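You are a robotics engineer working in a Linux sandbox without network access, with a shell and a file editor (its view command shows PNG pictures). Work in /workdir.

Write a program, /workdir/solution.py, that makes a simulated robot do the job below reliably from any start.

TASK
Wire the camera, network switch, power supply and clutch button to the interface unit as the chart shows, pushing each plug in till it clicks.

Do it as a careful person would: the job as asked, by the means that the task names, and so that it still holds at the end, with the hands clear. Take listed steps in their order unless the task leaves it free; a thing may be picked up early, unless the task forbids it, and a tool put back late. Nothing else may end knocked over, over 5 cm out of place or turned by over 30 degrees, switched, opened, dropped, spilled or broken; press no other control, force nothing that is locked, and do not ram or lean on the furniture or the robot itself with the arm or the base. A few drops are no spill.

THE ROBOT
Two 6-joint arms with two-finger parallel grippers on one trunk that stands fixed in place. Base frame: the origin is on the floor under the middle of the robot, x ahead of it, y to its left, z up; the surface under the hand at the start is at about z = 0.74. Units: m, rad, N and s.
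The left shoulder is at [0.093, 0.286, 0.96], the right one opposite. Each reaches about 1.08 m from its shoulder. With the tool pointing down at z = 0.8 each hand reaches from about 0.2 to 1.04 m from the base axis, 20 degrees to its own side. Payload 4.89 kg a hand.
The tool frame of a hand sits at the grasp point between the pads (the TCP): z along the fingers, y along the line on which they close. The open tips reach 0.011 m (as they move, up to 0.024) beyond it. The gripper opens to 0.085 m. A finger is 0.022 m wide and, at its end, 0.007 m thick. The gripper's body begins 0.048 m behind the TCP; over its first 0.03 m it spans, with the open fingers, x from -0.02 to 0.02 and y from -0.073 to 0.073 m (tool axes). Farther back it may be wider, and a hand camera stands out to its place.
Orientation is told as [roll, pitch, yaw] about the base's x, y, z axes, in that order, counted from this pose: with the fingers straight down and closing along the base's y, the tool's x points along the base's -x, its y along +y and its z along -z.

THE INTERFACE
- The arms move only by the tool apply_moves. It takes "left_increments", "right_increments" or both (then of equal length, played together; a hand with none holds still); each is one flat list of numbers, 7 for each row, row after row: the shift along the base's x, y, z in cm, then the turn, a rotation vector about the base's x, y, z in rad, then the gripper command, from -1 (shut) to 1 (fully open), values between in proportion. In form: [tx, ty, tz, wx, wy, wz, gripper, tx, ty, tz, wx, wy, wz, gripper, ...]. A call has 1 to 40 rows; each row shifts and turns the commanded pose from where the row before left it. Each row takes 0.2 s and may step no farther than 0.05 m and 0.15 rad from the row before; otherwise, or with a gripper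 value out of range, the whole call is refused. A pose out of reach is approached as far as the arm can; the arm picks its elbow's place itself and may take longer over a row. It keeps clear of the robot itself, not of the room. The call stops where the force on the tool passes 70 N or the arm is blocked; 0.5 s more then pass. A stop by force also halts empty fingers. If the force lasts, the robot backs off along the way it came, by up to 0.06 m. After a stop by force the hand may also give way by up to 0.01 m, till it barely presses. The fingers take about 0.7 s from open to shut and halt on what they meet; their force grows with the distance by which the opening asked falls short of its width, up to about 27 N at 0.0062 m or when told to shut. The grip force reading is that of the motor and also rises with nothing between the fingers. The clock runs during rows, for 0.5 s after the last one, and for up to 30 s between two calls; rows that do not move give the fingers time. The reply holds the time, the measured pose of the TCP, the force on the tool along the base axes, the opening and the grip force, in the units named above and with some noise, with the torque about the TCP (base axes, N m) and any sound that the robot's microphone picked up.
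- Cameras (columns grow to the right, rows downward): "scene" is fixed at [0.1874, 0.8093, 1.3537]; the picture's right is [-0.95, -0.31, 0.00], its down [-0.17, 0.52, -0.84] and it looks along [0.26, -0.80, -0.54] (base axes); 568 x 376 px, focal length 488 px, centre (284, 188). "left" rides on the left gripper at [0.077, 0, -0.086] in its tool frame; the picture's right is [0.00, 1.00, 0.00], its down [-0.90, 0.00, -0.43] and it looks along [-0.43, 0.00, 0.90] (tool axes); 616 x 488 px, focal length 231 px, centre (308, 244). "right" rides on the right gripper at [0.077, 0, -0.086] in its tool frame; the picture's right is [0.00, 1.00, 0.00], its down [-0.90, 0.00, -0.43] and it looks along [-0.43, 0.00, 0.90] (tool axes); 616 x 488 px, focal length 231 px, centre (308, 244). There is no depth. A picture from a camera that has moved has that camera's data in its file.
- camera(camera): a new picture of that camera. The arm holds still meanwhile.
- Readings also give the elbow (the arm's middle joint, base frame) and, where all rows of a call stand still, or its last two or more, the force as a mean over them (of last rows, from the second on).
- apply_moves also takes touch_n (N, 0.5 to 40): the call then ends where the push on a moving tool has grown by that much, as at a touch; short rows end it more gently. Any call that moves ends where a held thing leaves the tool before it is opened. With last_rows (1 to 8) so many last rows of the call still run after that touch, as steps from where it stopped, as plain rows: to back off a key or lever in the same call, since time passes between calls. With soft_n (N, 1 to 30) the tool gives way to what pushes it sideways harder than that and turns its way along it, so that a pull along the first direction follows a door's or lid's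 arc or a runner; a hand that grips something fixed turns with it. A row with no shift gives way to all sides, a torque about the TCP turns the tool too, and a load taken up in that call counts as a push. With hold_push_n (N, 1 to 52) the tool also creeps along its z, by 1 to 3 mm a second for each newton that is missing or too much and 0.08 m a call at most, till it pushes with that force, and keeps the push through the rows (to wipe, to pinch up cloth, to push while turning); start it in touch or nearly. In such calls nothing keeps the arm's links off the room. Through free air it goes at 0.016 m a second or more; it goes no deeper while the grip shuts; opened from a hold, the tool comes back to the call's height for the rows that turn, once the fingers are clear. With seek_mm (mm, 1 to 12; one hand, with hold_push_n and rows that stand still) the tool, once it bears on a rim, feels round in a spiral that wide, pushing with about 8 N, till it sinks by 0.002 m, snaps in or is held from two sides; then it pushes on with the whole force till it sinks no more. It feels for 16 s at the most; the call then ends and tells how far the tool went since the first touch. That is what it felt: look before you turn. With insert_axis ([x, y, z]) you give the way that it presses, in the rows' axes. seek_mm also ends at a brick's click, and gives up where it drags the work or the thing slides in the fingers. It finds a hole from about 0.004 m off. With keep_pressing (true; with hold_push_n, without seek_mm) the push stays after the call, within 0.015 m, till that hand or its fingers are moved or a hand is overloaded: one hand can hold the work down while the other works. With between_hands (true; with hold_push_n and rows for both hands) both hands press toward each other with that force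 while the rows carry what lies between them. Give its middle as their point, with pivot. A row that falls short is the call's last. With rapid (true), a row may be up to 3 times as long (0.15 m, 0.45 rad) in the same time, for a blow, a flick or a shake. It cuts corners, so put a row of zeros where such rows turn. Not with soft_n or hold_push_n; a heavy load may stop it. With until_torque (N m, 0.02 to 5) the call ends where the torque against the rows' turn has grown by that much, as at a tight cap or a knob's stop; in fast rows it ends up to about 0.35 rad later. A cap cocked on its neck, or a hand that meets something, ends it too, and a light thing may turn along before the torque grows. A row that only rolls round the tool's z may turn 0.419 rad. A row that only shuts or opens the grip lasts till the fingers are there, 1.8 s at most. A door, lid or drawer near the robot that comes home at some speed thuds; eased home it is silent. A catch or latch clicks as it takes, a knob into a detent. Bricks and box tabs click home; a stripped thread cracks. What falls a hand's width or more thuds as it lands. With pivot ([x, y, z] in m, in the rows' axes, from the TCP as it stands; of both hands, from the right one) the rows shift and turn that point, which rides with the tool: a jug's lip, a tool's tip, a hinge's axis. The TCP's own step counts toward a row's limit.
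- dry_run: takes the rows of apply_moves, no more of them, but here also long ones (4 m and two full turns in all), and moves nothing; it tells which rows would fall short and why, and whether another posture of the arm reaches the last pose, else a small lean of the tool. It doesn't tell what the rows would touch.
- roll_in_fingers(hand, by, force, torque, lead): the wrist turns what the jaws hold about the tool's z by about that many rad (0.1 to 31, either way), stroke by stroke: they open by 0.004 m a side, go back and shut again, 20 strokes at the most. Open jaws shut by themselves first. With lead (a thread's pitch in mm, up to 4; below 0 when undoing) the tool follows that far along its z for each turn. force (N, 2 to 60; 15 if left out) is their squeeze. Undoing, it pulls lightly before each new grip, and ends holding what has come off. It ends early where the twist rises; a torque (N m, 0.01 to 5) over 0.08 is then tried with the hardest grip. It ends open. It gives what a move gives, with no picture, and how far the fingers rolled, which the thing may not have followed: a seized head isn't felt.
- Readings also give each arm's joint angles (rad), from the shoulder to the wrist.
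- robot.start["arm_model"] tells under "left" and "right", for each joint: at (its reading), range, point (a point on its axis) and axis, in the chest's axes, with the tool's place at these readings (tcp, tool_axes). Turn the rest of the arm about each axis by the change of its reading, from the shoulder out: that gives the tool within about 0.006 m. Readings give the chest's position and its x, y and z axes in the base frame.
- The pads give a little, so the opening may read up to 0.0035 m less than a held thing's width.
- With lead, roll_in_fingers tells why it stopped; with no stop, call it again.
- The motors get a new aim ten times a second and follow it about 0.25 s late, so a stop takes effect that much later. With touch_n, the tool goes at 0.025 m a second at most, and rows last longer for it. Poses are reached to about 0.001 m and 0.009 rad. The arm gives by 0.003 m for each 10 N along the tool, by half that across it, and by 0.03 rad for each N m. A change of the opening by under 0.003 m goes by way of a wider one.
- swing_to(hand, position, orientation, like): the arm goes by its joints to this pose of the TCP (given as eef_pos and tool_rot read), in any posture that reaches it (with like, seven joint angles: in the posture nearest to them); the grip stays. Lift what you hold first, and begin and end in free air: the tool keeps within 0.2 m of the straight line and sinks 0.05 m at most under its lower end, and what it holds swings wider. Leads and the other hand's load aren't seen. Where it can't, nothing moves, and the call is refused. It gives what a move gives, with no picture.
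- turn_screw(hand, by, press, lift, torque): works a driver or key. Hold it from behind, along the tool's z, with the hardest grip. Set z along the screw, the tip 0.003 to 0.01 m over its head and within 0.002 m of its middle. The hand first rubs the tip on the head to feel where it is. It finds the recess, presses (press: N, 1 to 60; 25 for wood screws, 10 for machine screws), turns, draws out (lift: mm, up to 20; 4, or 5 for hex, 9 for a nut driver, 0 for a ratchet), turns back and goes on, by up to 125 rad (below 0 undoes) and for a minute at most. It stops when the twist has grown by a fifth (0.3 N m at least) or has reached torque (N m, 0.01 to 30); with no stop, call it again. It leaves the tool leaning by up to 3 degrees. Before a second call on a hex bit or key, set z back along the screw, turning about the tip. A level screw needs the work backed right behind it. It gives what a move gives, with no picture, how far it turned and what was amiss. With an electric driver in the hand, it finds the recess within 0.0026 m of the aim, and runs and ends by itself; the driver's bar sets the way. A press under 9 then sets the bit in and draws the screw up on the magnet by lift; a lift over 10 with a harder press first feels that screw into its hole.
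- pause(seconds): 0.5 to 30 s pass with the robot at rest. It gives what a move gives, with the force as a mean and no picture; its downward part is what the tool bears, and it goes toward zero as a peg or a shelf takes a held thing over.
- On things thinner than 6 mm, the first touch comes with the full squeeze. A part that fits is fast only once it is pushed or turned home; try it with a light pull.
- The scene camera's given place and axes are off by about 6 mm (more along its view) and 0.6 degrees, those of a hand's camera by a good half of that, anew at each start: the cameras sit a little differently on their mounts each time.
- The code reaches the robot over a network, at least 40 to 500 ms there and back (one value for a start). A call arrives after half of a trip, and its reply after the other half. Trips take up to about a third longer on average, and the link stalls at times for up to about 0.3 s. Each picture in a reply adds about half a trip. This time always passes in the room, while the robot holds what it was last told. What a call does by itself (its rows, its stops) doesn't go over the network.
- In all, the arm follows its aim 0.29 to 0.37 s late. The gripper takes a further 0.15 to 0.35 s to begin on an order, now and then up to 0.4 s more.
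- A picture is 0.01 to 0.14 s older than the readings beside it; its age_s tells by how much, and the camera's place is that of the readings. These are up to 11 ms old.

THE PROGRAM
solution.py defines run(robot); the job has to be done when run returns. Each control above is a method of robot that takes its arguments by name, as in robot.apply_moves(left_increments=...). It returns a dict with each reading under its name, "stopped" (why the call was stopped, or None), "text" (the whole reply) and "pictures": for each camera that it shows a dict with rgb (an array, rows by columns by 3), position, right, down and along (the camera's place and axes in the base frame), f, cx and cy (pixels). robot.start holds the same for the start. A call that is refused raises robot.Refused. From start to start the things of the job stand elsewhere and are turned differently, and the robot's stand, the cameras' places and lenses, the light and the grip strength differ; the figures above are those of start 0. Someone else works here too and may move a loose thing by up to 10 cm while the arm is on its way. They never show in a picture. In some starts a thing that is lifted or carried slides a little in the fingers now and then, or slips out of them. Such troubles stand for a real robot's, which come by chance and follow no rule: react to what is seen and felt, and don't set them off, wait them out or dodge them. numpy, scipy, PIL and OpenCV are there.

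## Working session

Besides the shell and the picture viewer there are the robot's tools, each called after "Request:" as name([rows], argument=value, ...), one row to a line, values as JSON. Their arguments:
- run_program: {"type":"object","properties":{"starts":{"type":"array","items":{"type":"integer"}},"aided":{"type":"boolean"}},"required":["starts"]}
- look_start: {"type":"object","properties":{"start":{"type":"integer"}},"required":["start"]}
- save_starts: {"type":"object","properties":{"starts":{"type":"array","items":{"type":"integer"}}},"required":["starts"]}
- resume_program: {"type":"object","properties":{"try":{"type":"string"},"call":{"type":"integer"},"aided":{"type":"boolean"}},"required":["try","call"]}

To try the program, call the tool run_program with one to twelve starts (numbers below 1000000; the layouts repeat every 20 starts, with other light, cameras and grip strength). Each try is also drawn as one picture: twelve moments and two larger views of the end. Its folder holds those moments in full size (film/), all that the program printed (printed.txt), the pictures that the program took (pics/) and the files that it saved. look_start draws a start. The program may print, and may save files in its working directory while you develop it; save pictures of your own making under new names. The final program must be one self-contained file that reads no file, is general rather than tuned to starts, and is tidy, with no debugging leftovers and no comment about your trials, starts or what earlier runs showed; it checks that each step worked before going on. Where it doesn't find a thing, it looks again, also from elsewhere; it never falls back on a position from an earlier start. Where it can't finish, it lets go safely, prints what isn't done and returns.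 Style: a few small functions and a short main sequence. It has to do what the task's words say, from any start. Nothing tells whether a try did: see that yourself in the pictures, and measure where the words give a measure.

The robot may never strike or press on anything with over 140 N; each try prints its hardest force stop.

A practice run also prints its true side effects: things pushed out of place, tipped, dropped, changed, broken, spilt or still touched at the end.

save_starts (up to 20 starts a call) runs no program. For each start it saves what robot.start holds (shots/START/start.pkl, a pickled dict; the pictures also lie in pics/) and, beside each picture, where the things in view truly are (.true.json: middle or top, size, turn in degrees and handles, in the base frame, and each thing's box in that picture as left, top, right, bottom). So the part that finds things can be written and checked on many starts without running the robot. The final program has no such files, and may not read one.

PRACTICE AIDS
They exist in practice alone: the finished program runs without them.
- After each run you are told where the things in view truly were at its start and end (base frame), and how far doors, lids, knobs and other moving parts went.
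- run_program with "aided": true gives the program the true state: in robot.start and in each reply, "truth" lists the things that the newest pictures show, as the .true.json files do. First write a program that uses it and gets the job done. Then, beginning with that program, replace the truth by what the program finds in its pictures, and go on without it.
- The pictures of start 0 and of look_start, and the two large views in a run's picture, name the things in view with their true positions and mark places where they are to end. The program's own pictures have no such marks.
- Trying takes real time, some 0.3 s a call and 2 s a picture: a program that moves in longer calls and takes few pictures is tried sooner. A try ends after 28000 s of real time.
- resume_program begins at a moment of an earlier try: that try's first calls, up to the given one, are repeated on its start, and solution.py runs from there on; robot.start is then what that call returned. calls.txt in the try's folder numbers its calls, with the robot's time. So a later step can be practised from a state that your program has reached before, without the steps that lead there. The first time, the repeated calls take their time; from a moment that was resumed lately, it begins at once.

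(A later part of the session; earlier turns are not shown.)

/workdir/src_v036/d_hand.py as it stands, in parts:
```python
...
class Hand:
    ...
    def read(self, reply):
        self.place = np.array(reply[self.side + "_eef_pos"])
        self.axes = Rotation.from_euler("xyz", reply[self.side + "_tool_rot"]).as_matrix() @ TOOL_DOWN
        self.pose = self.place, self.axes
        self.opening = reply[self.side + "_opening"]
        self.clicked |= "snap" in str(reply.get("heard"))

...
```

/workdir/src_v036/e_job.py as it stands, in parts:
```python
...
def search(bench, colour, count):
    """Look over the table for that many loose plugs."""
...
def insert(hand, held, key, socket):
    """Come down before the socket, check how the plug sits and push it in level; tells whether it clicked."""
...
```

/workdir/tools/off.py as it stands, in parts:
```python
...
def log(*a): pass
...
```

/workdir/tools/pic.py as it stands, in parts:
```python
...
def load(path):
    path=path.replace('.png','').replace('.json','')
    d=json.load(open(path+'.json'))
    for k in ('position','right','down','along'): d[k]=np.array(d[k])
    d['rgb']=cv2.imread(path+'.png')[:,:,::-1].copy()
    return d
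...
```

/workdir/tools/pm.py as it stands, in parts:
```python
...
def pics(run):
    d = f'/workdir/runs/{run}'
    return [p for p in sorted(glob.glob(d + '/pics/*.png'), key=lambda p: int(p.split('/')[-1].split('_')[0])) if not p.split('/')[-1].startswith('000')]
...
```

```bash
cd /workdir; ls runs/037_start214/pics | tail -8; grep -h "^inspect" runs/03[4-7]_*/log.txt runs/030_*/log.txt runs/025_*/log.txt | python3 -c "
import sys,re,numpy as np
R={}
for l in sys.stdin:
    m=re.match(r\"inspect \('(\w+)', '(\w+)'\) (\S+) \[\s*(\S+)\",l); R.setdefault(m.group(1,2),[]).append(float(m.group(4)))
for k,v in R.items(): v=np.sort(v); print(k,len(v),v[:4].round(1),np.median(v).round(1),v[-2:].round(1))
"; awk "/===== \('green', 'device'/{f=1} f" runs/037_start214/log.txt | cut -c1-260 | grep -v STATE | head -36
```

```text
357_right.json
357_right.png
366_right.json
366_right.png
369_right.json
369_right.png
372_left.json
372_left.png
('green', 'device') 62 [-0.1  0.2  0.2  0.2] 1.0 [1.8 2.1]
('red', 'device') 62 [-0.4 -0.3 -0.3 -0.2] 0.2 [0.8 0.9]
('red', 'unit') 62 [-0.7 -0.4 -0.4  0. ] 0.8 [1.6 1.7]
('blue', 'unit') 62 [-1.4 -0.9 -0.8 -0.6] 0.3 [1.4 1.7]
('green', 'unit') 62 [-1.5 -0.6 -0.4  0.3] 1.0 [1.7 1.7]
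('yellow', 'unit') 62 [-1.5 -1.3 -1.1 -1. ] -0.2 [0.9 0.9]
('yellow', 'device') 62 [-1.5 -1.2 -1.1 -1.1] -0.4 [0.2 0.2]
('blue', 'device') 62 [-1.2 -1.1 -0.9 -0.7] 0.1 [1.3 1.3]
===== ('green', 'device') ('right', array([-1.8541,  0.1   ,  0.    ]))
#306 t633/1195 r n18 [0.4671, -0.0329, 0.8988] [-0.002, -0.108, -1.85] F [0.4, -0.6, 0.4] op 0.0254 
#307 t635/1197 r n5 [0.4672, -0.0327, 0.8144] [-0.003, -0.108, -1.85] F [0.31, 0.39, -0.49] op 0.0254 
#308 PIC66 right
  ?close green at [ 0.4649 -0.0388  0.747 ] yaw -106 pitch -0.0 m 0.95 ERR [-0.5  0.8 -0. ] yaw -0 true tilt 90 z [0.74, 0.754]
#309 t637/1200 r n2 [0.4675, -0.0334, 0.7879] [-0.003, -0.108, -1.85] F [-0.8, 0.5, 0.3] op 0.0254 
#310 t638/1201 r n1 [0.4677, -0.0316, 0.7869] [-0.003, -0.108, -1.85] F [-0.8, -0.1, -0.4] op 0.0254 
#311 t640/1204 r n9 [0.469, -0.0327, 0.766] [-0.003, -0.108, -1.85] F [0.6, 0.9, 0.5] op 0.0254 {'touch_n': 4}
#312 t642/1208 r n2 [0.469, -0.0327, 0.7659] [-0.003, -0.108, -1.85] F [0.04, 0.05, 0.05] op 0.014 
 0.014
#313 t644/1213 r n4 [0.4707, -0.0336, 0.7963] [-0.003, -0.108, -1.85] F [-0.3, 0.3, 0.7] op 0.014 
#314 t649/1230 r n20 [0.6021, -0.3243, 0.9412] [-0.009, -0.11, 0.003] F [-0.9, 0.7, 0.3] op 0.014 
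#315 t652/1238 r n8 [0.6033, -0.3259, 0.7921] [-0.009, -0.11, 0.003] F [0.0, 0.2, -0.2] op 0.014 
#316 PIC67 right
  ?carried green at [ 0.6103 -0.3261  0.7731] yaw 0 pitch 0.6 m 0.00 ERR [-0.7 -0.1  0.1] yaw 0 true tilt 91 z [0.766, 0.781]
  ?fit green at [ 0.61   -0.326   0.7743] yaw -0 pitch -0.1 m 0.91 ERR [-1.   0.   1.3] yaw -0 true tilt 91 z [0.766, 0.781]
slip [-0.0003  0.      0.0008] 0.012491292961544135
#317 t653/1244 r n2 [0.6278, -0.3267, 0.8005] [-0.009, -0.11, 0.003] F [0.1, 0.1, 0.3] op 0.014 
#318 t654/1246 r n1 [0.6267, -0.325, 0.7994] [0.003, -0.093, 0.002] F [0.3, 0.7, -0.9] op 0.014 
#319 t657/1252 r n6 [0.6365, -0.3251, 0.799] [0.004, -0.094, 0.002] F [1.2, -0.6, -0.4] op 0.014 {'touch_n': 6} stopped in row 6 (right hand): the force on the tool changed by as much as was asked; the commanded pose now l
#320 t659/1259 r n9 [0.6452, -0.3251, 0.7991] [0.003, -0.089, 0.0] F [0.2, -0.8, -0.8] op 0.014 {'touch_n': 17} heard: snap stopped in row 8 (right hand): the force on the tool changed by as much as was asked; the commanded pose now l
depth [0.0141 0.0001 0.0001] snap
#321 t661/1261 r n2 [0.6451, -0.3252, 0.7985] [0.007, -0.096, 0.0] F [-0.11, -0.06, 0.0] op 0.0255 
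#322 t663/1262 r n4 [0.6403, -0.3257, 0.8475] [0.007, -0.096, 0.0] F [-0.1, 0.0, 0.5] op 0.0255 
#323 t664/1264 r n2 [0.631, -0.3241, 0.8997] [0.007, -0.098, 0.0] F [0.1, -0.2, 0.7] op 0.0255 
#324 t666/1266 r n6 [0.6945, -0.2481, 0.9721] [0.0, 0.192, 0.0] F [-0.35, 0.29, 0.47] op 0.0853 
#325 PIC68 right
inspect ('red', 'device') 0.89 [0.5977 0.0903 0.0055]
inspect ('green', 'device') 0.88 [ 1.1024 -0.0633 -0.0067]
#326 t669/1270 r n9 [0.6975, 0.0011, 0.9778] [0.0, 0.192, 0.0] F [0.25, 0.79, 0.26] op 0.0853 
#327 PIC69 right
inspect ('red', 'unit') 0.9 [ 0.7669 -0.113   0.0068]
inspect ('green', 'unit') 0.9 [-1.4775  0.1027 -0.0009]
inspect ('blue', 'unit') 0.88 [1.1696 0.0484 0.0075]
inspect ('yellow', 'unit') 0.89 [-0.0008  0.7796  0.0189]
#328 t674/1276 r n17 [0.4203, -0.598, 1.0487] [0.002, -0.004, 0.002] F [0.1, 0.5, 0.3] op 0.0853 
```

```bash
cd /workdir; for f in runs/*/log.txt; do python3 - "$f" <<'EOF'
import sys,re
L=open(sys.argv[1]).read().split('\n'); out=[]
for i,l in enumerate(L):
    m=re.match(r"inspect \('(\w+)', '(\w+)'\) (\S+) \[\s*(\S+)",l)
    if m and float(m.group(3))>0.6 and float(m.group(4))<-1.3: out.append(f'{m.group(1)}/{m.group(2)} {m.group(3)} {m.group(4)}')
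    if l.startswith('-- reseat'): out.append(l+' '+next(s for s in L[i:] if s.startswith('depth')))
    if l.startswith('#') and re.search(r'heard:.*pop',l): out.append('POP'+l.split()[0])
if out: print(sys.argv[1],out)
EOF
done; grep -ho "heard: [a-z, ]*" runs/03[4-7]_*/log.txt | sed 's/ stopped.*//' | sort | uniq -c; cat runs/037_start214/pics/369_right.json | head -c 600
```

```text
runs/012_start0/log.txt ['yellow/unit 0.91 -2.1603', 'yellow/unit 0.91 -2.3228']
runs/014_start5/log.txt ['POP#273']
runs/017_start0/log.txt ['yellow/unit 0.85 -2.1941']
runs/017_start17/log.txt ['yellow/unit 0.87 -1.5061']
runs/018_start10/log.txt ['yellow/device 0.9 -1.4271']
runs/018_start13/log.txt ['yellow/device 0.89 -1.6464']
runs/018_start15/log.txt ['yellow/device 0.91 -1.4181']
runs/018_start17/log.txt ['yellow/device 0.9 -1.9486']
runs/021_start32/log.txt ['yellow/device 0.9 -1.4518', 'blue/unit 0.85 -1.3673']
runs/021_start36/log.txt ['yellow/device 0.89 -1.429']
runs/022_start32/log.txt ['POP#94']
runs/024_start11/log.txt ['yellow/device 0.89 -1.5185']
runs/024_start12/log.txt ['POP#237']
runs/024_start19/log.txt ['blue/device 0.73 -1.9813']
runs/028_start51/log.txt ['blue/unit 0.89 -1.3205']
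runs/028_start91/log.txt ['red/unit 0.91 -1.4685', 'red/unit 0.91 -1.3521']
runs/029_start60/log.txt ['POP#500', 'yellow/unit 0.9 -1.3851', 'POP#892', 'yellow/unit 0.89 -1.7286', 'yellow/unit 0.89 -2.6651', 'POP#1378']
runs/029_start63/log.txt ['POP#770', 'yellow/unit 0.89 -2.212', 'yellow/unit 0.88 -1.5817', 'yellow/unit 0.88 -2.0103']
runs/029_start64/log.txt ['POP#114']
runs/029_start65/log.txt ['POP#190', 'yellow/unit 0.89 -1.7042', 'green/unit 0.91 -3.6526', 'POP#760', 'yellow/unit 0.88 -1.8613', 'yellow/unit 0.9 -2.1546', 'yellow/unit 0.9 -1.6525']
runs/029_start66/log.txt ['yellow/device 0.91 -2.0749']
runs/030_start81/log.txt ['yellow/unit 0.89 -1.5196']
runs/031_start60/log.txt ['red/unit 0.9 -1.5354', 'yellow/unit 0.88 -2.9329']
runs/031_start64/log.txt ['yellow/unit 0.9 -2.6268']
runs/031_start65/log.txt ['POP#141', 'red/unit 0.89 -1.678', 'yellow/device 0.88 -1.4009']
runs/031_start69/log.txt ['yellow/unit 0.88 -1.3861']
runs/031_start73/log.txt ['yellow/unit 0.9 -2.7071']
runs/031_start79/log.txt ['red/unit 0.91 -1.6935', 'yellow/unit 0.89 -2.2304', 'yellow/device 0.9 -1.3629']
runs/032_start65/log.txt ['yellow/unit 0.89 -1.3573']
runs/032_start69/log.txt ['yellow/unit 0.9 -1.7925']
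runs/036_start209/log.txt ['yellow/unit 0.89 -1.303']
runs/036_start211/log.txt ['blue/unit 0.89 -1.3936']
runs/037_start212/log.txt ['yellow/device 0.89 -1.5125']
runs/037_start214/log.txt ['green/unit 0.9 -1.4775']
    320 heard: snap
      1 heard: thud
{"position": [0.6388, 0.0007, 1.0771], "right": [-0.0015, 1.0, 0.0002], "down": [0.9682, 0.0014, 0.2501], "along": [0.2501, 0.0006, -0.9682], "f": 231.4, "cx": 308.0, "cy": 244.0, "age_s": 0.1}
```

```bash
cd /workdir; python3 - <<'EOF'
from PIL import Image, ImageDraw
import sys
sys.path.insert(0,'.')
from tools.pm import pics
ims=[]
for s,n in ((214,64),(214,69),(215,63),(219,63)):
    im=Image.open(pics(f'037_start{s}')[n-1]).convert('RGB'); ims.append((s,n,im))
o=Image.new('RGB',(1400,1000))
for k,(s,n,im) in enumerate(ims):
    c=im.crop((228,190,388,304)) if k==0 else im.crop((228,110,388,224))
    c=im.crop((208,150,408,293)) if k else im.crop((208,230,408,373))
    c=c.resize((700,500),Image.LANCZOS); ImageDraw.Draw(c).text((5,5),f'{s}:{n}'); o.paste(c,(700*(k%2),500*(k//2)))
o.save('v/a.png')
EOF
```

```text
(no output)
```

View /workdir/v/a.png

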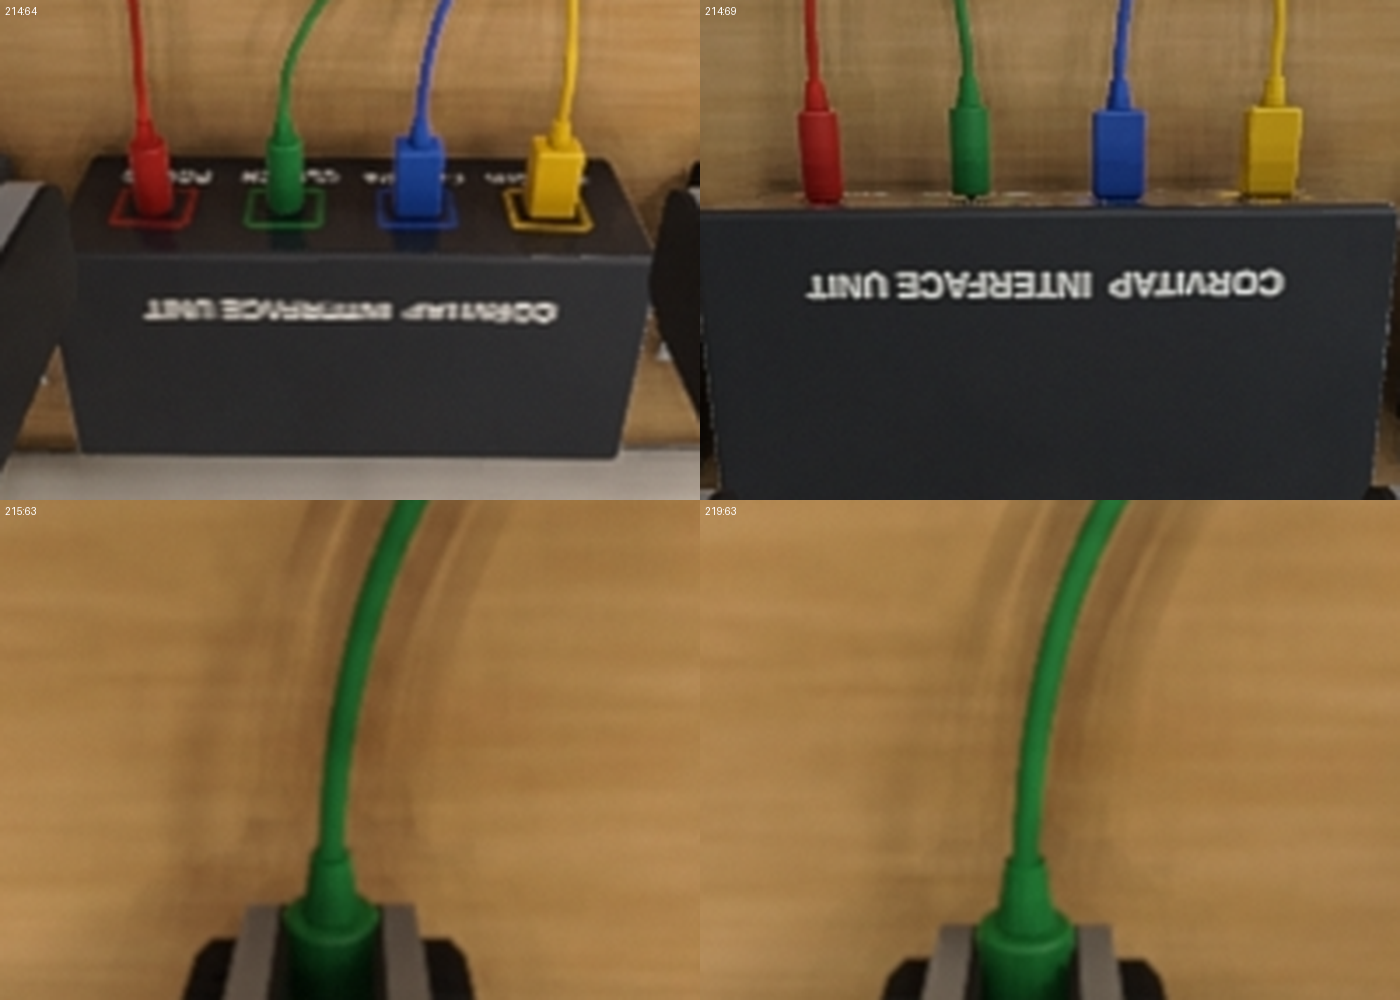

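```bash
cd /workdir; cat tools/off.py | head -40; cat > tools/gap.py <<'EOF'
"""depth of the green unit plug in the first overview after it went in, and how it went in"""
import sys, re, json, glob, numpy as np
sys.path.insert(0, '/workdir')
from PIL import Image
from tools.pm import pics
ns = {}; exec(''.join(open(f'/workdir/src/{n}.py').read() for n in ('a_head', 'b_sockets', 'c_plugs')), ns)
for d in sorted(glob.glob('/workdir/runs/037_*')):
    T = open(d + '/log.txt').read(); i = T.rfind("===== ('green', 'unit') (")
    m = re.search(r'STATE \d+ (.*)\n(?:.*\n)*?#\d+ PIC(\d+) (\w+)', T[i:])
    if not m: continue
    st = eval(m.group(1)); f = pics(d.split('/')[-1])[int(m.group(2)) - 1]
    p = json.load(open(f[:-4] + '.json')); p['rgb'] = np.array(Image.open(f).convert('RGB'))
    v = ns['View'](p, np.array(st['mounts'][m.group(3)])); out = []
    for c in ('red', 'green'):
        s = np.array(st['sockets'][c, 'unit']); q = ns['fit_plug'](v, ns['Plug'](c, s), ns['SEATED']); out.append(f'{c} {(q.front - s)[0] * 1000:5.1f} m{q.match:.2f}')
    print(d[-3:], *out, 'seek' * ('seek_mm' in T[i:i + m.start()]), re.findall(r"inspect \('green', 'unit'\) \S+ \[\s*(\S+)", T))
EOF
python3 tools/gap.py
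```

```text
"""offline state of a run without a log: calibrates on its first pictures"""
import sys, pickle, os
sys.path.insert(0, '/workdir')
exec(''.join(open(f'/workdir/src/{n}.py').read() for n in ('a_head', 'b_sockets', 'c_plugs', 'd_hand', 'e_job')))
from tools.pic import load
from tools.pm import pics
np.set_printoptions(precision=3, suppress=True, linewidth=200)
def log(*a): pass
def offline(run):
    P = pics(run); side = lambda k: 'left' if 'left' in P[k - 1].split('/')[-1] else 'right'
    cache = f'/tmp/cal_{run}.pkl'
    if os.path.exists(cache): sockets, mounts = pickle.load(open(cache, 'rb'))
    else:
        sockets = find_unit(View(load(P[0]), np.zeros(6))); middle = np.mean(list(sockets.values()), 0)
        mounts = {s: np.zeros(6) for s in OTHER}; views = [(side(k), View(load(P[k - 1]), np.zeros(6))) for k in range(2, 20)]
        beside = [v for _, v in views if abs(v.place[1] - middle[1]) > 0.15]
        for _ in range(4):
            known = adjust(views, sockets, mounts)
            for colour in DEVICE:
                if (colour, "device") not in known: sockets.update(find_device(beside, colour, sockets[colour, "unit"]))
        pickle.dump((sockets, mounts), open(cache, 'wb'))
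    return Bench({}, sockets), lambda k: View(load(P[k - 1]), mounts[side(k)])
212 red   4.1 m0.70 green   5.5 m0.67 seek ['1.2457']
214 red   5.0 m0.71 green   5.6 m0.62 seek ['-1.4775']
215 red   5.0 m0.69 green   5.4 m0.61  ['1.03']
216 red   5.2 m0.68 green   5.6 m0.66  ['1.2644']
217 red   5.8 m0.67 green   6.0 m0.60  ['0.8046']
218 red   5.0 m0.69 green   4.9 m0.63  ['1.1402']
219 red   5.3 m0.68 green   5.0 m0.61  ['1.1555']
221 red   4.0 m0.76 green   4.5 m0.70  ['0.8755']
222 red   4.2 m0.71 green   4.7 m0.63  ['0.9213']
226 red   4.9 m0.68 green   5.7 m0.59  ['0.8109']
```

```bash
cd /workdir && cat final.sh && cat build.sh && wc -l src/*.py && cat src/e_job.py
```

```text
#!/bin/bash
# the final program: the sources without their debugging lines
cd /workdir; cat src/[a-e]_*.py | grep -vE "^\s*(log\(|check\(|state\(|snap\(\)|grip\.note )" > solution.py
python3 -c "import ast;ast.parse(open('solution.py').read())"; awk 'length > 120 {print FILENAME": "FNR": "length}' solution.py; wc -l solution.py
#!/bin/bash
cd /workdir; cat src/[a-e]_*.py src/z_debug.py $1 > solution.py; python3 -c "import ast;ast.parse(open('solution.py').read())"
  140 src/a_head.py
  115 src/b_sockets.py
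  158 src/c_plugs.py
  143 src/d_hand.py
  564 src/e_job.py
   54 src/z_debug.py
 1174 total


# ---------------------------------------------------------------- the bench

def view_row(hand, middle, sign):
    """Views of the unit from several sides, and of the devices on this hand's side of it."""
    poses = (((-0.09, 0, 0.09), (0, 0.5, 0)),
             ((-0.075, 0, 0.06), (0.6, 0.5, 0)),
             ((-0.075, 0, 0.06), (0, 0.55, 0.5)),
             ((-0.075, 0, 0.06), (-0.6, 0.5, 0)),
             ((-0.075, 0, 0.06), (0, 0.55, -0.5)),
             ((-0.055, sign * 0.052, 0.035), (0, 0.2, 0)),
             ((-0.06, sign * 0.2, 0.045), (0, 0.3, 0)),
             ((-0.06, sign * 0.325, 0.045), (0, 0.3, 0)),
             ((-0.1, sign * 0.25, 0.08), (0, 0.5, 0)))
    hand.move(middle + [-0.1, sign * 0.05, 0.16], (0, 0.5, 0))
    views = [(hand.side, hand.look_from(middle + offset, angles)) for offset, angles in poses]
    hand.park()
    return views


def locate_sockets(hands):
    """Find all eight sockets and calibrate both hand cameras on them; None if one can't be found."""
    hands["left"].park()
    looks = (hands["right"].look_from(np.array([x, y, 0.94]), (0, 0.5, 0))
             for x, y in ((0.45, -0.05), (0.4, 0.1), (0.5, -0.2), (0.36, -0.1), (0.5, 0.1)))
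    sockets = next(filter(None, map(find_unit, looks)), None)
    if sockets is None:
        return None
    middle, views, mounts = np.mean(list(sockets.values()), 0), [], {side: np.zeros(6) for side in hands}
    for shift in ((0, 0, 0), (-0.015, 0.03, 0.01)):
        views += view_row(hands["right"], middle + shift, -1) + view_row(hands["left"], middle + shift, 1)
        beside = [view for _, view in views if abs(view.place[1] - middle[1]) > 0.15]
        for _ in range(4):
            known = adjust(views, sockets, mounts)
            for colour in DEVICE:
                if (colour, "device") not in known:
                    sockets.update(find_device(beside, colour, sockets[colour, "unit"]))
        log(mounts, np.array(list(sockets.values())).T)
        if len(known) == 2 * len(DEVICE):
            for side, hand in hands.items():
                hand.mount = mounts[side]
            return sockets
    return None


class Bench:
    """The hands, the sockets, which of these hold their plug, and the spots that were tried in vain."""

    def __init__(self, hands, sockets):
        self.hands, self.sockets, self.seated, self.tried, self.overview = hands, sockets, set(), [], None
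        self.face_x, self.middle_y = np.mean(list(sockets.values()), 0)[:2]
        self.edge_x = self.face_x - APRON

    def hands_for(self, y):
        """Both hands in turn, first the one that is better placed for work at y; the other waits aside."""
        busy_left = self.hands["right"].parked - self.hands["left"].parked
        for side in ("left", "right") if y + 0.07 * busy_left > 0 else ("right", "left"):
            self.hands[OTHER[side]].park()
            yield self.hands[side]

    def look_from(self, place, angles):
        """A view from the camera of the hand that is better placed, with its fingers open wide."""
        return next(self.hands_for(place[1])).look_from(np.array(place), angles, 0.085)

    def allows(self, grip):
        """Whether the grip is a new one and keeps the hand off the devices and the seated plugs."""
        x, y, z = grip.hand_points().T
        ahead, height = x - self.face_x, z - TABLE_Z
        post, button = (abs(y - self.sockets[colour, "device"][1]) < 0.045 for colour in ("blue", "green"))
        hits = (ahead > -0.004) & (height < np.select([post, button], [0.19, 0.097], 0.076))
        for key in self.seated:
            hits |= (ahead > -0.048) & (abs(y - self.sockets[key][1]) < 0.014) & (z < SOCKET_Z + 0.012)
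        return not hits.any() and all(np.linalg.norm((grip.pad - spot) * [1, 1, 3]) > 0.008 for spot in self.tried)

    def toward(self, colour):
        """The side of the unit, 1 for left or -1 for right, on which this colour's device stands."""
        return np.sign(self.sockets[colour, "device"][1] - self.middle_y)

    def open_spot(self, colour):
        """A place for this lead's plugs on the table, in the gap between the leads that run left and right."""
        return np.array([max(self.face_x - 0.17, 0.325), self.middle_y + 0.075 * self.toward(colour), TABLE_Z])

    def off_table(self, points, clear):
        """How far the points lie outside the safe part of the table, which ends `clear` before the devices."""
        x, y = points[:, 0] - self.face_x, points[:, 1] - self.middle_y
        return np.max([x + clear, -0.23 - x, abs(y) - 0.36, 0 * x], 0)

    def anchors(self, colour):
        """The sockets that hold a plug of this lead."""
        return [self.sockets[key] for key in self.seated if key[0] == colour]

    def tethered(self, colour, places, slack):
        """The places, drawn in to where this much cable reaches from the lead's seated plug, if it has one."""
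        for tail in [socket - TAIL * X for socket in self.anchors(colour)]:
            places = tail + (places - tail) * np.minimum(slack / np.linalg.norm(places - tail, axis=1), 1)[:, None]
        return places

    def loose_plugs(self, view, colour, centre, radius):
        """The plugs of this colour in the view, but for those that sit in their sockets."""
        plugs = find_plugs(view, colour, self.face_x, centre, radius)
        seated = [view.project(socket - BODY / 2 * X) for socket in self.anchors(colour)]
        return [plug for plug in plugs if all(np.linalg.norm(view.project(plug.middle) - s) > 15 for s in seated)]


def search(bench, colour, count):
    """Look over the table for that many loose plugs."""
    plugs = []
    for x, y, z in ((-0.12, 0, 0.22), (-0.1, -0.2, 0.2), (-0.1, 0.2, 0.21), (-0.22, 0, 0.2)):
        view = bench.look_from((bench.face_x + x, bench.middle_y + y, TABLE_Z + z), (0, 0, 0))
        bench.overview = view if not y else bench.overview
        for plug in sorted(bench.loose_plugs(view, colour, view.place, 0.4), key=lambda p: -p.match):
            if all(np.linalg.norm(plug.middle - known.middle) > 0.015 for known in plugs):
                plugs.append(plug)
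                check('survey', plug)
        if len(plugs) >= count:
            break
    return plugs[:count]


def suits_unit(bench, plug, plugs):
    """How well a plug suits the unit's socket: best if its lead bends toward the device, so that no loop forms."""
    bend = trace_cable(plug.view, plug, LENGTH[plug.colour] / 2 + 0.03)[-1][1] - plug.yaw
    aside = sum((other.middle - plug.middle) @ plug.axes[:, 1] for other in plugs)
    log('  bend', plug.middle, bend, aside)
    return bench.toward(plug.colour) * (np.clip(20 * aside, -1, 1) - bend)


def lies_badly(bench, plug):
    """Whether this plug's half of the cable lies at the table's edge, under another lead or across a wired one."""
    view = plug.view
    cable = np.array([plug.middle] + [point for point, _ in trace_cable(view, plug, LENGTH[plug.colour] / 2)])
    wired = np.max([view.masks[colour] * ((colour, "device") in bench.seated) for colour in DEVICE], 0)
    over = ndimage.maximum_filter(view.others(plug.colour), 3) - view.strands(plug.colour)
    crossed = view.sample(np.maximum(ndimage.maximum_filter(wired, 7), over), cable[None]) > 0.7
    log('  edge', cable[:, 0].min() - bench.edge_x, crossed.any())
    return crossed.any() or cable[:, 0].min() < bench.edge_x + 0.02


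def look_down_on(bench, plug):
    """The plug as it shows from straight above, or None."""
    x, y, _ = plug.middle
    near_post = x > bench.face_x - 0.12 and y > bench.sockets["blue", "device"][1] - 0.13
    view = bench.look_from((x + 0.055, y, TABLE_Z + (0.22 if near_post else 0.14)), (0, -0.2, 0))
    plugs = bench.loose_plugs(view, plug.colour, plug.middle, 0.05)
    return min(plugs, key=lambda p: np.linalg.norm(p.middle - plug.middle), default=None)


def windings(yaw):
    """The wrist can come to a heading that is nearly backward by either way round."""
    return [yaw] if abs(yaw) < 2.2 else [yaw, yaw - np.copysign(2 * np.pi, yaw)]


# ---------------------------------------------------------------- freeing a plug

def open_places(bench, plug, near):
    """Middles and yaws for laying a plug down afresh, with scores: best is open table close to the pose `near`."""
    clutter = Clutter(bench.overview, plug.colour)
    own = cKDTree([plug.tip, plug.front, plug.middle] + [point for point, _ in trace_cable(plug.view, plug, 0.08)])
    things = cKDTree(np.concatenate([clutter.foreign, clutter.things[own.query(clutter.things)[0] > 0.018]]))
    xs, ys = bench.face_x - np.arange(0.1, 0.235, 0.01), bench.middle_y + np.arange(-0.3, 0.3, 0.01)
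    x, y, yaws = (part.ravel() for part in np.meshgrid(xs, ys, np.linspace(-1.6, 1.6, 9)))
    middles = np.stack([x, y, np.full_like(x, TABLE_Z + THICK / 2)], 1)
    room = np.min([things.query(middles + along * heading(yaws), distance_upper_bound=0.04)[0]
                   for along in (-0.025, 0, 0.025)], 0)
    steps, fresh = middles - near.middle, cKDTree([plug.middle] + bench.tried).query(middles)[0] > 0.055
    span = np.linalg.norm(middles - (bench.anchors(plug.colour) or [bench.sockets[plug.colour, "unit"]])[0], axis=1)
    scores = (np.minimum(room, 0.035) + 0.02 * fresh - 0.07 * np.linalg.norm(steps, axis=1) + 0.04 * steps @ near.ahead
              - 0.004 * abs(wrap(yaws - near.yaw)) - 0.03 * span - 0.3 * np.maximum(0.32 - x, 0)
              - np.maximum(span - 0.6 * LENGTH[plug.colour], 0))
    return middles, yaws, scores


def pinches(bench, clutter, point, yaw, thick=0.008, rolls=()):
    """The free grips on a lead that has this heading at this point, and is no thicker there than `thick`."""
    tilts = [(0, 0), (0.35, 0), (-0.35, 0)] + [(0, roll) for roll in rolls]
    for (lean, roll), facing in product(tilts, sorted((wrap(yaw), wrap(yaw + np.pi)), key=abs)):
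        grip = Grip(point, (facing, lean, roll), thick + 0.01, depth=0.004)
        if point[0] > bench.edge_x - 0.01 and bench.allows(grip) and not clutter.hinders(grip, thick, 0):
            yield grip


def holds(bench, plug):
    """Free grips on a plug's cable, then on its nose, with the heading there and the length from the plug's middle."""
    clutter = Clutter(plug.view, plug.colour)
    farthest = 0.17 if bench.anchors(plug.colour) else 0.09      # a grip farther along would swing the other end about
    for k, (point, yaw) in list(enumerate(trace_cable(plug.view, plug, farthest)))[::2]:
        for grip in pinches(bench, clutter, point, yaw, rolls=() if k else (0.3, -0.3, 0.5, -0.5)):
            yield grip, yaw, TAIL - BODY / 2 + 0.006 * k
    for grip in pinches(bench, clutter, plug.middle + 0.012 * plug.ahead, plug.yaw, WIDTH[plug.colour]):
        yield grip, plug.yaw, -0.012


def shifts(bench, plug):
    """Ways to lift the plug and set it down in the open: each a grip and two paths for the hand."""
    middles, yaws, scores = open_places(bench, plug, plug)
    for grip, yaw, loose in holds(bench, plug):
        ends = (middles - loose * heading(yaws)) * [1, 1, 0] + grip.pad[2] * Z
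        slack, behind = LENGTH[plug.colour] - loose - 0.11, ends - 0.06 * heading(yaws)
        strain = np.linalg.norm(behind - bench.tethered(plug.colour, behind, slack - 0.04), axis=1)
        best = (scores - bench.off_table(ends, 0.06) - strain).argmax()
        end = Grip(ends[best], grip.angles + [wrap(yaws[best] - yaw), 0, 0], grip.width, depth=0)
        way, rise = heading(yaws[best]) * loose, (loose + 0.06) * Z
        touching = end.place + 0.15 * way + (0.5 * loose + 0.01) * Z
        path = np.array([grip.place + rise, end.place + way + rise, touching, end.place])
        if bench.allows(end):
            grip.note = loose, middles[best], yaws[best]
            yield grip, list(zip(bench.tethered(plug.colour, path, slack), [grip.angles] + 3 * [end.angles])), []


def laying(top, way, length):
    """Places for a hand from which this length of lead hangs, to set it down and trail it off along `way`."""
    spot = np.array([*top[:2], TABLE_Z])
    return [spot + length * (np.sin(angle) * way + np.cos(angle) * Z) for angle in (0, 1.05, 1.4)]


def lifts(bench, plug):
    """Ways to lift a lead near its middle till it hangs free, and to lay it down with its plugs in the open."""
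    half = LENGTH[plug.colour] / 2 - TAIL - PIN[plug.colour]
    spot = plug.middle - plug.ahead * half / 2
    for _ in range(2):
        view = bench.look_from((np.clip(spot[0], 0.33, bench.face_x - 0.12), spot[1], TABLE_Z + 0.22), (0, 0, 0))
        cable = trace_cable(view, plug, half + 0.13)
        spot = cable[min(int(half / 0.006), len(cable) - 1)][0] + 0.05 * plug.ahead
    log('-- traced', len(cable), half / 0.006, spot)
    clutter, away = Clutter(view, plug.colour), -bench.toward(plug.colour) * Y
    spots = [(abs(0.006 * k - half), clutter.room(point), point, yaw) for k, (point, yaw) in enumerate(cable)][::2]
    spots = [spot for spot in spots if spot[0] < 0.13 and spot[1] > (0.022 if bench.seated else 0.014)]
    for off, _, point, yaw in sorted(spots, key=lambda spot: spot[0] - 3 * min(spot[1], 0.045)):
        for grip in pinches(bench, clutter, point, yaw):
            hang = half + off + 0.075
            top = np.array([np.clip(point[0], 0.32, bench.face_x - 0.13), point[1], TABLE_Z + hang + 0.08])
            over = bench.open_spot(plug.colour) + off * (0.2 * X - 2 * away) + (hang + 0.08) * Z
            grip.note = off
            yield grip, [(top, grip.angles)], [(place, (0, 0, 0)) for place in [over] + laying(over, away, hang)]


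def reels(bench, colour):
    """Ways to fetch a loose plug to open table by lifting the cable that runs to it from the lead's seated plug."""
    socket, toward = bench.anchors(colour)[0], bench.toward(colour)
    view = bench.look_from((bench.face_x - 0.13, socket[1], TABLE_Z + 0.24), (0, 0, 0))
    cable = trace_cable(view, fit_plug(view, Plug(colour, socket), SEATED), LENGTH[colour] - 0.16)
    clutter, spot = Clutter(view, colour), np.array([bench.open_spot(colour)[0], socket[1], TABLE_Z])
    log('-- traced from socket', len(cable), cable[-1])
    for k in range(len(cable) - 1, 25, -2):
        (point, yaw), slack = cable[k], 0.006 * k - 0.025
        loose = LENGTH[colour] - slack - 0.08
        if loose < 0.26:      # so short an end stands out stiffly from the fingers, and is swung round with them
< truncated lines 263-269 >
...(spot, -toward * Y, loose)[1:]), 0
        for grip in pinches(bench, clutter, point, yaw):
            angles = [grip.angles] + 2 * [grip.angles + [swing, 0, 0]]
            grip.note = k
            yield grip, list(zip(bench.tethered(colour, path, slack), angles)), []


def pinch(hand, grip):
    """Shut the fingers on a lead, and higher up if it arches off the table; tells whether they hold it."""
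    hand.move(*grip.above, grip.width)
    if not grip.take(hand):
        return False
    if hand.opening < 0.0005:
        hand.move(width=grip.width + 0.006, rest=1)
        hand.move(hand.place + 0.025 * Z, step=0.01)
        hand.move(width=0, rest=1)
    return hand.opening > 0.0005


def move_lead(bench, ways):
    """Pinch the cable and take it along the first of the ways that a hand can go; tells whether that worked."""
    ways = list(islice(ways, 40))
    for hand in bench.hands_for(np.mean([ways[0][0].pad[1], ways[0][1][-1][0][1]])) if ways else ():
        for grip, pulling, lowering in ways:
            if hand.reaches(grip.above, grip.pose, *pulling, *lowering):
                log('-- drag', hand.side, grip.pad, grip.angles, len(pulling), len(lowering), getattr(grip, 'note', ''))
                pinched = pinch(hand, grip)
                moved = pinched and pull(hand, grip, pulling, lowering)
                log('-- moved', moved)
                snap()
                bench.tried += [grip.pad, hand.place]
                hand.let_go(grip.width + 0.02 * pinched)      # a bent cable would wedge in a narrow gap
                return moved
    log('-- no way', len(ways))
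    return False


def pull(hand, grip, pulling, lowering):
    """Take the pinched cable along both paths; where it snags on the first, bring it back to the table."""
    hand.move(hand.place + 0.018 * Z, step=0.01)
    hand.follow(pulling, step=0.005, touch_n=4)
    moved = np.linalg.norm(hand.place - pulling[-1][0]) < 0.02 and (not lowering or hand.follow(lowering, step=0.015))
    if not moved and hand.place[2] > TABLE_Z + 0.1:
        hand.move(grip.place + 0.04 * Z, grip.angles, step=0.015)
    return moved


# ---------------------------------------------------------------- plugging in

def body_grip(plug, lean, yaw=0.0, roll=0.0, gap=0.011):
    """The grip on a plug's body; of the wrist's windings it takes the one nearest to `yaw`."""
    pad, angles = plug.front - plug.ahead * PAD_BACK, (yaw + wrap(plug.yaw - yaw), lean, roll)
    return Grip(pad, angles, WIDTH[plug.colour] + gap, depth=min(pad[2] - TABLE_Z - 0.0005, 0.01))


def least_lean(key):
    """The hand must lean at least this much at a socket to keep off what stands over it."""
    return 0.25 if key == ("blue", "device") else -0.15


def free_grips(bench, plug, key):
    """The grips on a plug's body that are free and fit for this socket; the hand rolls no more than it has to."""
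    clutter, width = Clutter(plug.view, plug.colour), WIDTH[plug.colour]
    options = list(product((0.011, 0.006), windings(plug.yaw), (0.1, 0.32, 0.45)))
    for roll in (0, 0.12, -0.12, 0.2, -0.2):
        grips = [body_grip(plug, lean, yaw, roll, gap) for gap, yaw, lean in options if lean > least_lean(key)]
        grips = [grip for grip in grips if bench.allows(grip) and not clutter.hinders(grip, width, PAD_BACK + 0.002)]
        if grips:
            return grips
    return []


def choose_grip(bench, plug, key):
    """A hand and a free grip with which it reaches both the plug and the socket, or None."""
    grips, socket = free_grips(bench, plug, key), Plug(plug.colour, bench.sockets[key])
    log('   grips', len(grips))
    for hand in bench.hands_for((plug.middle[1] + socket.front[1]) / 2) if grips else ():
        for grip in grips:
            seat = body_grip(socket, grip.angles[1])
            if hand.reaches(grip.above, grip.pose, grip.above, seat.above, seat.pose):
                return hand, grip
    return None


def holds_squarely(hand, plug):
    return abs(hand.opening - WIDTH[plug.colour]) < 0.0018


def holds_tipped(hand, plug):
    """Whether the shut fingers hold a flat plug by its edges: anywhere from its height to its diagonal."""
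    width = WIDTH[plug.colour]
    return width > THICK and not hand.width and THICK - 0.001 < hand.opening < np.hypot(width, THICK) + 0.0004


def regrip(bench, hand, plug, grip):
    """Roll the hand round a flat plug that its cable has tipped onto a corner, till the fingers meet its sides."""
    for roll in (0.5, -0.5, 0.75, -0.75):
        rolled = body_grip(plug, grip.angles[1], grip.angles[0], roll)
        if not holds_squarely(hand, plug) and bench.allows(rolled) and hand.reaches(rolled.pose, rolled.above):
            hand.move(width=rolled.width, rest=1)
            rolled.take(hand)
            log('-- regrip', roll, hand.opening)


def pick(bench, hand, plug, grip):
    """Shut the fingers on the plug; gives it as it sits in the tool's frame, or None if it isn't held squarely."""
    hand.move(*grip.above, grip.width)
    seen = fit_plug(hand.look_from(grip.place + 0.05 * Z, grip.angles), plug, LYING)
    check('close', seen)
    bench.tried.append(grip.pad)
    if seen.match < 0.4 or np.linalg.norm(seen.middle - plug.middle) > 0.007:
        return None
    seen, (yaw, lean, roll) = seen if seen.match > 0.6 else plug, grip.angles
    grip = body_grip(seen, lean, yaw, roll, grip.width - WIDTH[plug.colour])
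    if grip.take(hand) and THICK < WIDTH[plug.colour] < hand.opening - 0.0018:
        log('-- corner', hand.opening)
        seen = seen.shifted(np.array([-0.002, 0, 0.0035, 0, 0, 0]))
        regrip(bench, hand, seen, grip)
    if not holds_squarely(hand, plug):
        return None
    axes = hand.axes @ tool_axes(0, lean, 0).T
    held = Plug(plug.colour, seen.front - axes[:, 1] * ((seen.front - hand.place) @ axes[:, 1]), axes)
    return held.carried(hand.pose, (np.zeros(3), np.eye(3)))


def carry(hand, goal, angles, height):
    """Lift the plug, and take it at this height over the table to above the goal."""
    start, end = (np.array([*place[:2], TABLE_Z + height]) for place in (hand.place, goal))
    risen = 0.75 * start + 0.25 * end, 0.75 * hand.angles + 0.25 * np.array(angles)
    return hand.move(hand.place + 0.03 * Z, step=0.01) and hand.follow([risen, (end, angles)], step=0.025)


def as_held(hand, held):
    """The plug's tip in the tool's frame and the droop of its nose, as the camera shows them; None if it slid far."""
    expected = held.carried((np.zeros(3), np.eye(3)), hand.pose)
    view = hand.look()
    seen = fit_plug(view, expected, HELD)
    check('carried', expected)
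    check('fit', seen)
    droop = np.arcsin(expected.ahead[2]) - np.arcsin(seen.ahead[2])
    log('slip', (seen.tip - expected.tip), droop)
    if seen.match < 0.7 or np.linalg.norm(seen.tip - expected.tip) > 0.012 or abs(droop) > 0.4:
        return None
    if abs(droop) > (0.07 if WIDTH[held.colour] == THICK else 0.15):
        return (seen.tip - hand.place) @ hand.axes, 1.3 * droop
    sight = unit(expected.middle - view.place)
    slip = np.cross(sight, np.cross(seen.middle - expected.middle, sight))
    return held.tip + slip @ hand.axes * (np.linalg.norm(slip) > 0.002), 0


def push_home(hand, key, socket, touch):
    """Push on from `touch`, where the tip meets the socket; feel for the hole, and tilt a plug that jams in it."""
    hand.clicked = False
    hand.move(touch + 0.006 * X, step=0.002, touch_n=6)
    if hand.place[0] - touch[0] > 0.003 and not hand.clicked:
        hand.move(touch + (PIN[key[0]] + 0.009) * X, step=0.002, touch_n=17)
    if not hand.clicked:
        hand.move(rest=3, hold_push_n=18, seek_mm=5, insert_axis=[1, 0, 0])
    log('depth', hand.place - touch, 'snap' * hand.clicked)
    for tilt in (0.1, 0.1, 0.1, -0.4):
        if hand.clicked or hand.place[0] - touch[0] < 0.003:
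            break
        tilt = max(tilt, least_lean(key) - hand.angles[1])
        hand.move(socket + turn(-tilt * Y) @ (hand.place - socket), hand.angles + [0, tilt, 0], step=0.005)
        hand.move(hand.place + 0.012 * X, step=0.002, touch_n=15)
        log('depth tilted', tilt, hand.place - touch, 'snap' * hand.clicked)
    return hand.clicked


def insert(hand, held, key, socket):
    """Come down before the socket, check how the plug sits and push it in level; tells whether it clicked."""
    if not hand.move(socket - hand.axes @ held.tip - 0.03 * X - 0.008 * Z, step=0.02) or hand.opening < THICK - 0.003:
        return False
    sitting = as_held(hand, held)
    if sitting is None:
        return False
    angles = 0, np.clip(hand.angles[1] + sitting[1], least_lean(key), 0.65), 0
    touch = socket - tool_axes(*angles) @ sitting[0]
    return hand.settle(touch - 0.005 * X, angles, 0.0008) and push_home(hand, key, socket, touch)


def lay_down(bench, hand, plug, grip, key):
    """Lay the plug on open table before its socket, where its cable lies slack, or else where it was taken from."""
    hand.move(hand.place - 0.025 * X * (hand.place[2] < TRAVEL_Z), step=0.01)
    hand.rise()
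    if hand.opening > 0.002:
        middles, yaws, scores = open_places(bench, plug, Plug(plug.colour, bench.sockets[key] - 0.1 * X))
        places = [Plug(plug.colour, middles[k] + heading(yaws[k]) * BODY / 2, turn(yaws[k] * Z))
                  for k in np.argsort(-scores)[:150:30]]
        ways = [body_grip(lying, grip.angles[1]) for lying in places]
        grip = next((way for way in ways if bench.allows(way) and hand.reaches(way.above, way.pose)), grip)
        log('-- lay down', grip.pad, grip.angles)
        hand.move(*grip.above, step=0.025)
        hand.move(grip.place + 0.03 * Z, step=0.025)
        hand.move(grip.place + 0.001 * Z, step=0.004, touch_n=4)
    hand.let_go(grip.width)


def plug_in(bench, hand, grip, plug, key):
    """Take the plug to its socket and push it in; one that stood on its edge or won't go in is laid down there."""
    socket, angles = bench.sockets[key], (0, grip.angles[1], 0)
    height = 0.2 if bench.anchors(plug.colour) else 0.1
    held = pick(bench, hand, plug, grip)
    log('-- tipped' * bool(holds_tipped(hand, plug) and not held), hand.opening)
    if not held and not holds_tipped(hand, plug):
        hand.let_go(grip.width)
    elif carry(hand, socket - 0.065 * X, angles, height) and held and insert(hand, held, key, socket):
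        bench.seated.add(key)
        bench.tried.clear()
        hand.let_go(grip.width)
    else:
        lay_down(bench, hand, plug, grip, key)


def plug_if_free(bench, plug, key):
    """Plug this end in if a hand can grip it as it lies; tells whether that could be tried."""
    plug = look_down_on(bench, plug)
    choice = plug and choose_grip(bench, plug, key)
    check('above', plug) if plug else None
    log('=====', key, 'BLOCKED' if choice is None else (choice[0].side, choice[1].angles))
    if choice:
        plug_in(bench, *choice, plug, key)
    return bool(choice)


def draw_clear(bench, plugs, tangled):
    """Draw one of the plugs into the open, or a tangled lead as a whole; a plug near the table's edge goes first."""
    plugs = sorted(plugs, key=lambda plug: min(plug.middle[0] - bench.edge_x, 0.08))
    for plug in filter(None, (look_down_on(bench, plug) for plug in plugs)):
        check('above', plug)
        if move_lead(bench, chain(lifts(bench, plug) if tangled else (), shifts(bench, plug))):
            return True
    return False


def wire(bench, colour):
    """Plug in both ends of a lead, after laying it out afresh if it lies badly; gives up where nothing avails."""
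    lifted, idle = False, 0
    for attempt in range(ATTEMPTS):
        keys = [(colour, end) for end in ("unit", "device") if (colour, end) not in bench.seated]
        if not keys or idle == 3:
            return
        state(bench)
        found, unplugged = search(bench, colour, len(keys)), len(keys) == 2
        plugs = sorted(found, key=lambda plug: -suits_unit(bench, plug, found))
        log('===== found', colour, len(plugs), 'of', len(keys))
        if unplugged and not lifted and any(lies_badly(bench, plug) for plug in plugs):
            lifted = any(move_lead(bench, lifts(bench, plug)) for plug in plugs)
            if lifted:
                continue
        if any(plug_if_free(bench, plug, key) for plug, key in zip(plugs, keys)):
            continue
        if not draw_clear(bench, plugs, tangled=unplugged and attempt % 3 == 2):
            ways = [lifts(bench, plug) for plug in plugs] if unplugged else [reels(bench, colour)]
            idle += not any(move_lead(bench, way) for way in ways)


def press_in(bench, plug, key):
    """Push a plug that has crept out of its socket home again."""
    hand, grip = next(bench.hands_for(plug.middle[1])), body_grip(plug, 0.32)
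    log('-- reseat', key)
    hand.move(*grip.above, grip.width)
    if grip.take(hand):
        push_home(hand, key, bench.sockets[key], hand.place + bench.sockets[key] - plug.tip)
    hand.let_go(grip.width)


def inspect(bench):
    """Look at the seated plugs, at doubtful ones from elsewhere too; strikes off lost ones and gives loose ones."""
    doubtful = {key: Plug(key[0], bench.sockets[key]) for key in bench.seated}
    for y, reach in ((-0.25, 0.125), (0, 0.125), (0.25, 0.125), (0.14, 0.2), (-0.14, 0.2)):
        keys = [key for key in doubtful if abs(bench.sockets[key][1] - bench.middle_y - y) < reach]
        if keys:
            view = bench.look_from((bench.face_x + 0.03, bench.middle_y + y, TABLE_Z + 0.235), (0, -0.2, 0))
        for key in keys:
            doubtful[key] = seen = fit_plug(view, Plug(key[0], bench.sockets[key]), SEATED)
            log('inspect', key, round(seen.match, 2), (seen.front - bench.sockets[key]) * 1000)
            if seen.match > 0.6 and seen.front[0] > bench.sockets[key][0] - 0.004:
                del doubtful[key]
    loose = {key: plug for key, plug in doubtful.items() if plug.match > 0.6}
    bench.seated -= doubtful.keys() - loose.keys()
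    return loose


def wire_all(bench):
    """Wire every lead, the inner one of each side first; gives the sockets that are left without a firm plug."""
    loose = {}
    for _ in range(ROUNDS):
        for key, plug in loose.items():
            press_in(bench, plug, key)
        for colour in DEVICE:
            wire(bench, colour)
        loose = inspect(bench)
        unwired = [key for key in bench.sockets if key not in bench.seated or key in loose]
        if not unwired:
            break
    return unwired


def run(robot):
    hands = {side: Hand(robot, side) for side in OTHER}
    sockets = locate_sockets(hands)
    unwired = wire_all(Bench(hands, sockets)) if sockets else []
    for hand in hands.values():
        hand.park()
    if not sockets:
        print("Not done: the sockets could not be found, so nothing is wired.")
    for colour, end in unwired:
        where = "interface unit" if end == "unit" else DEVICE[colour]
        print(f"Not done: the {colour} lead is not plugged into the {where}.")
```

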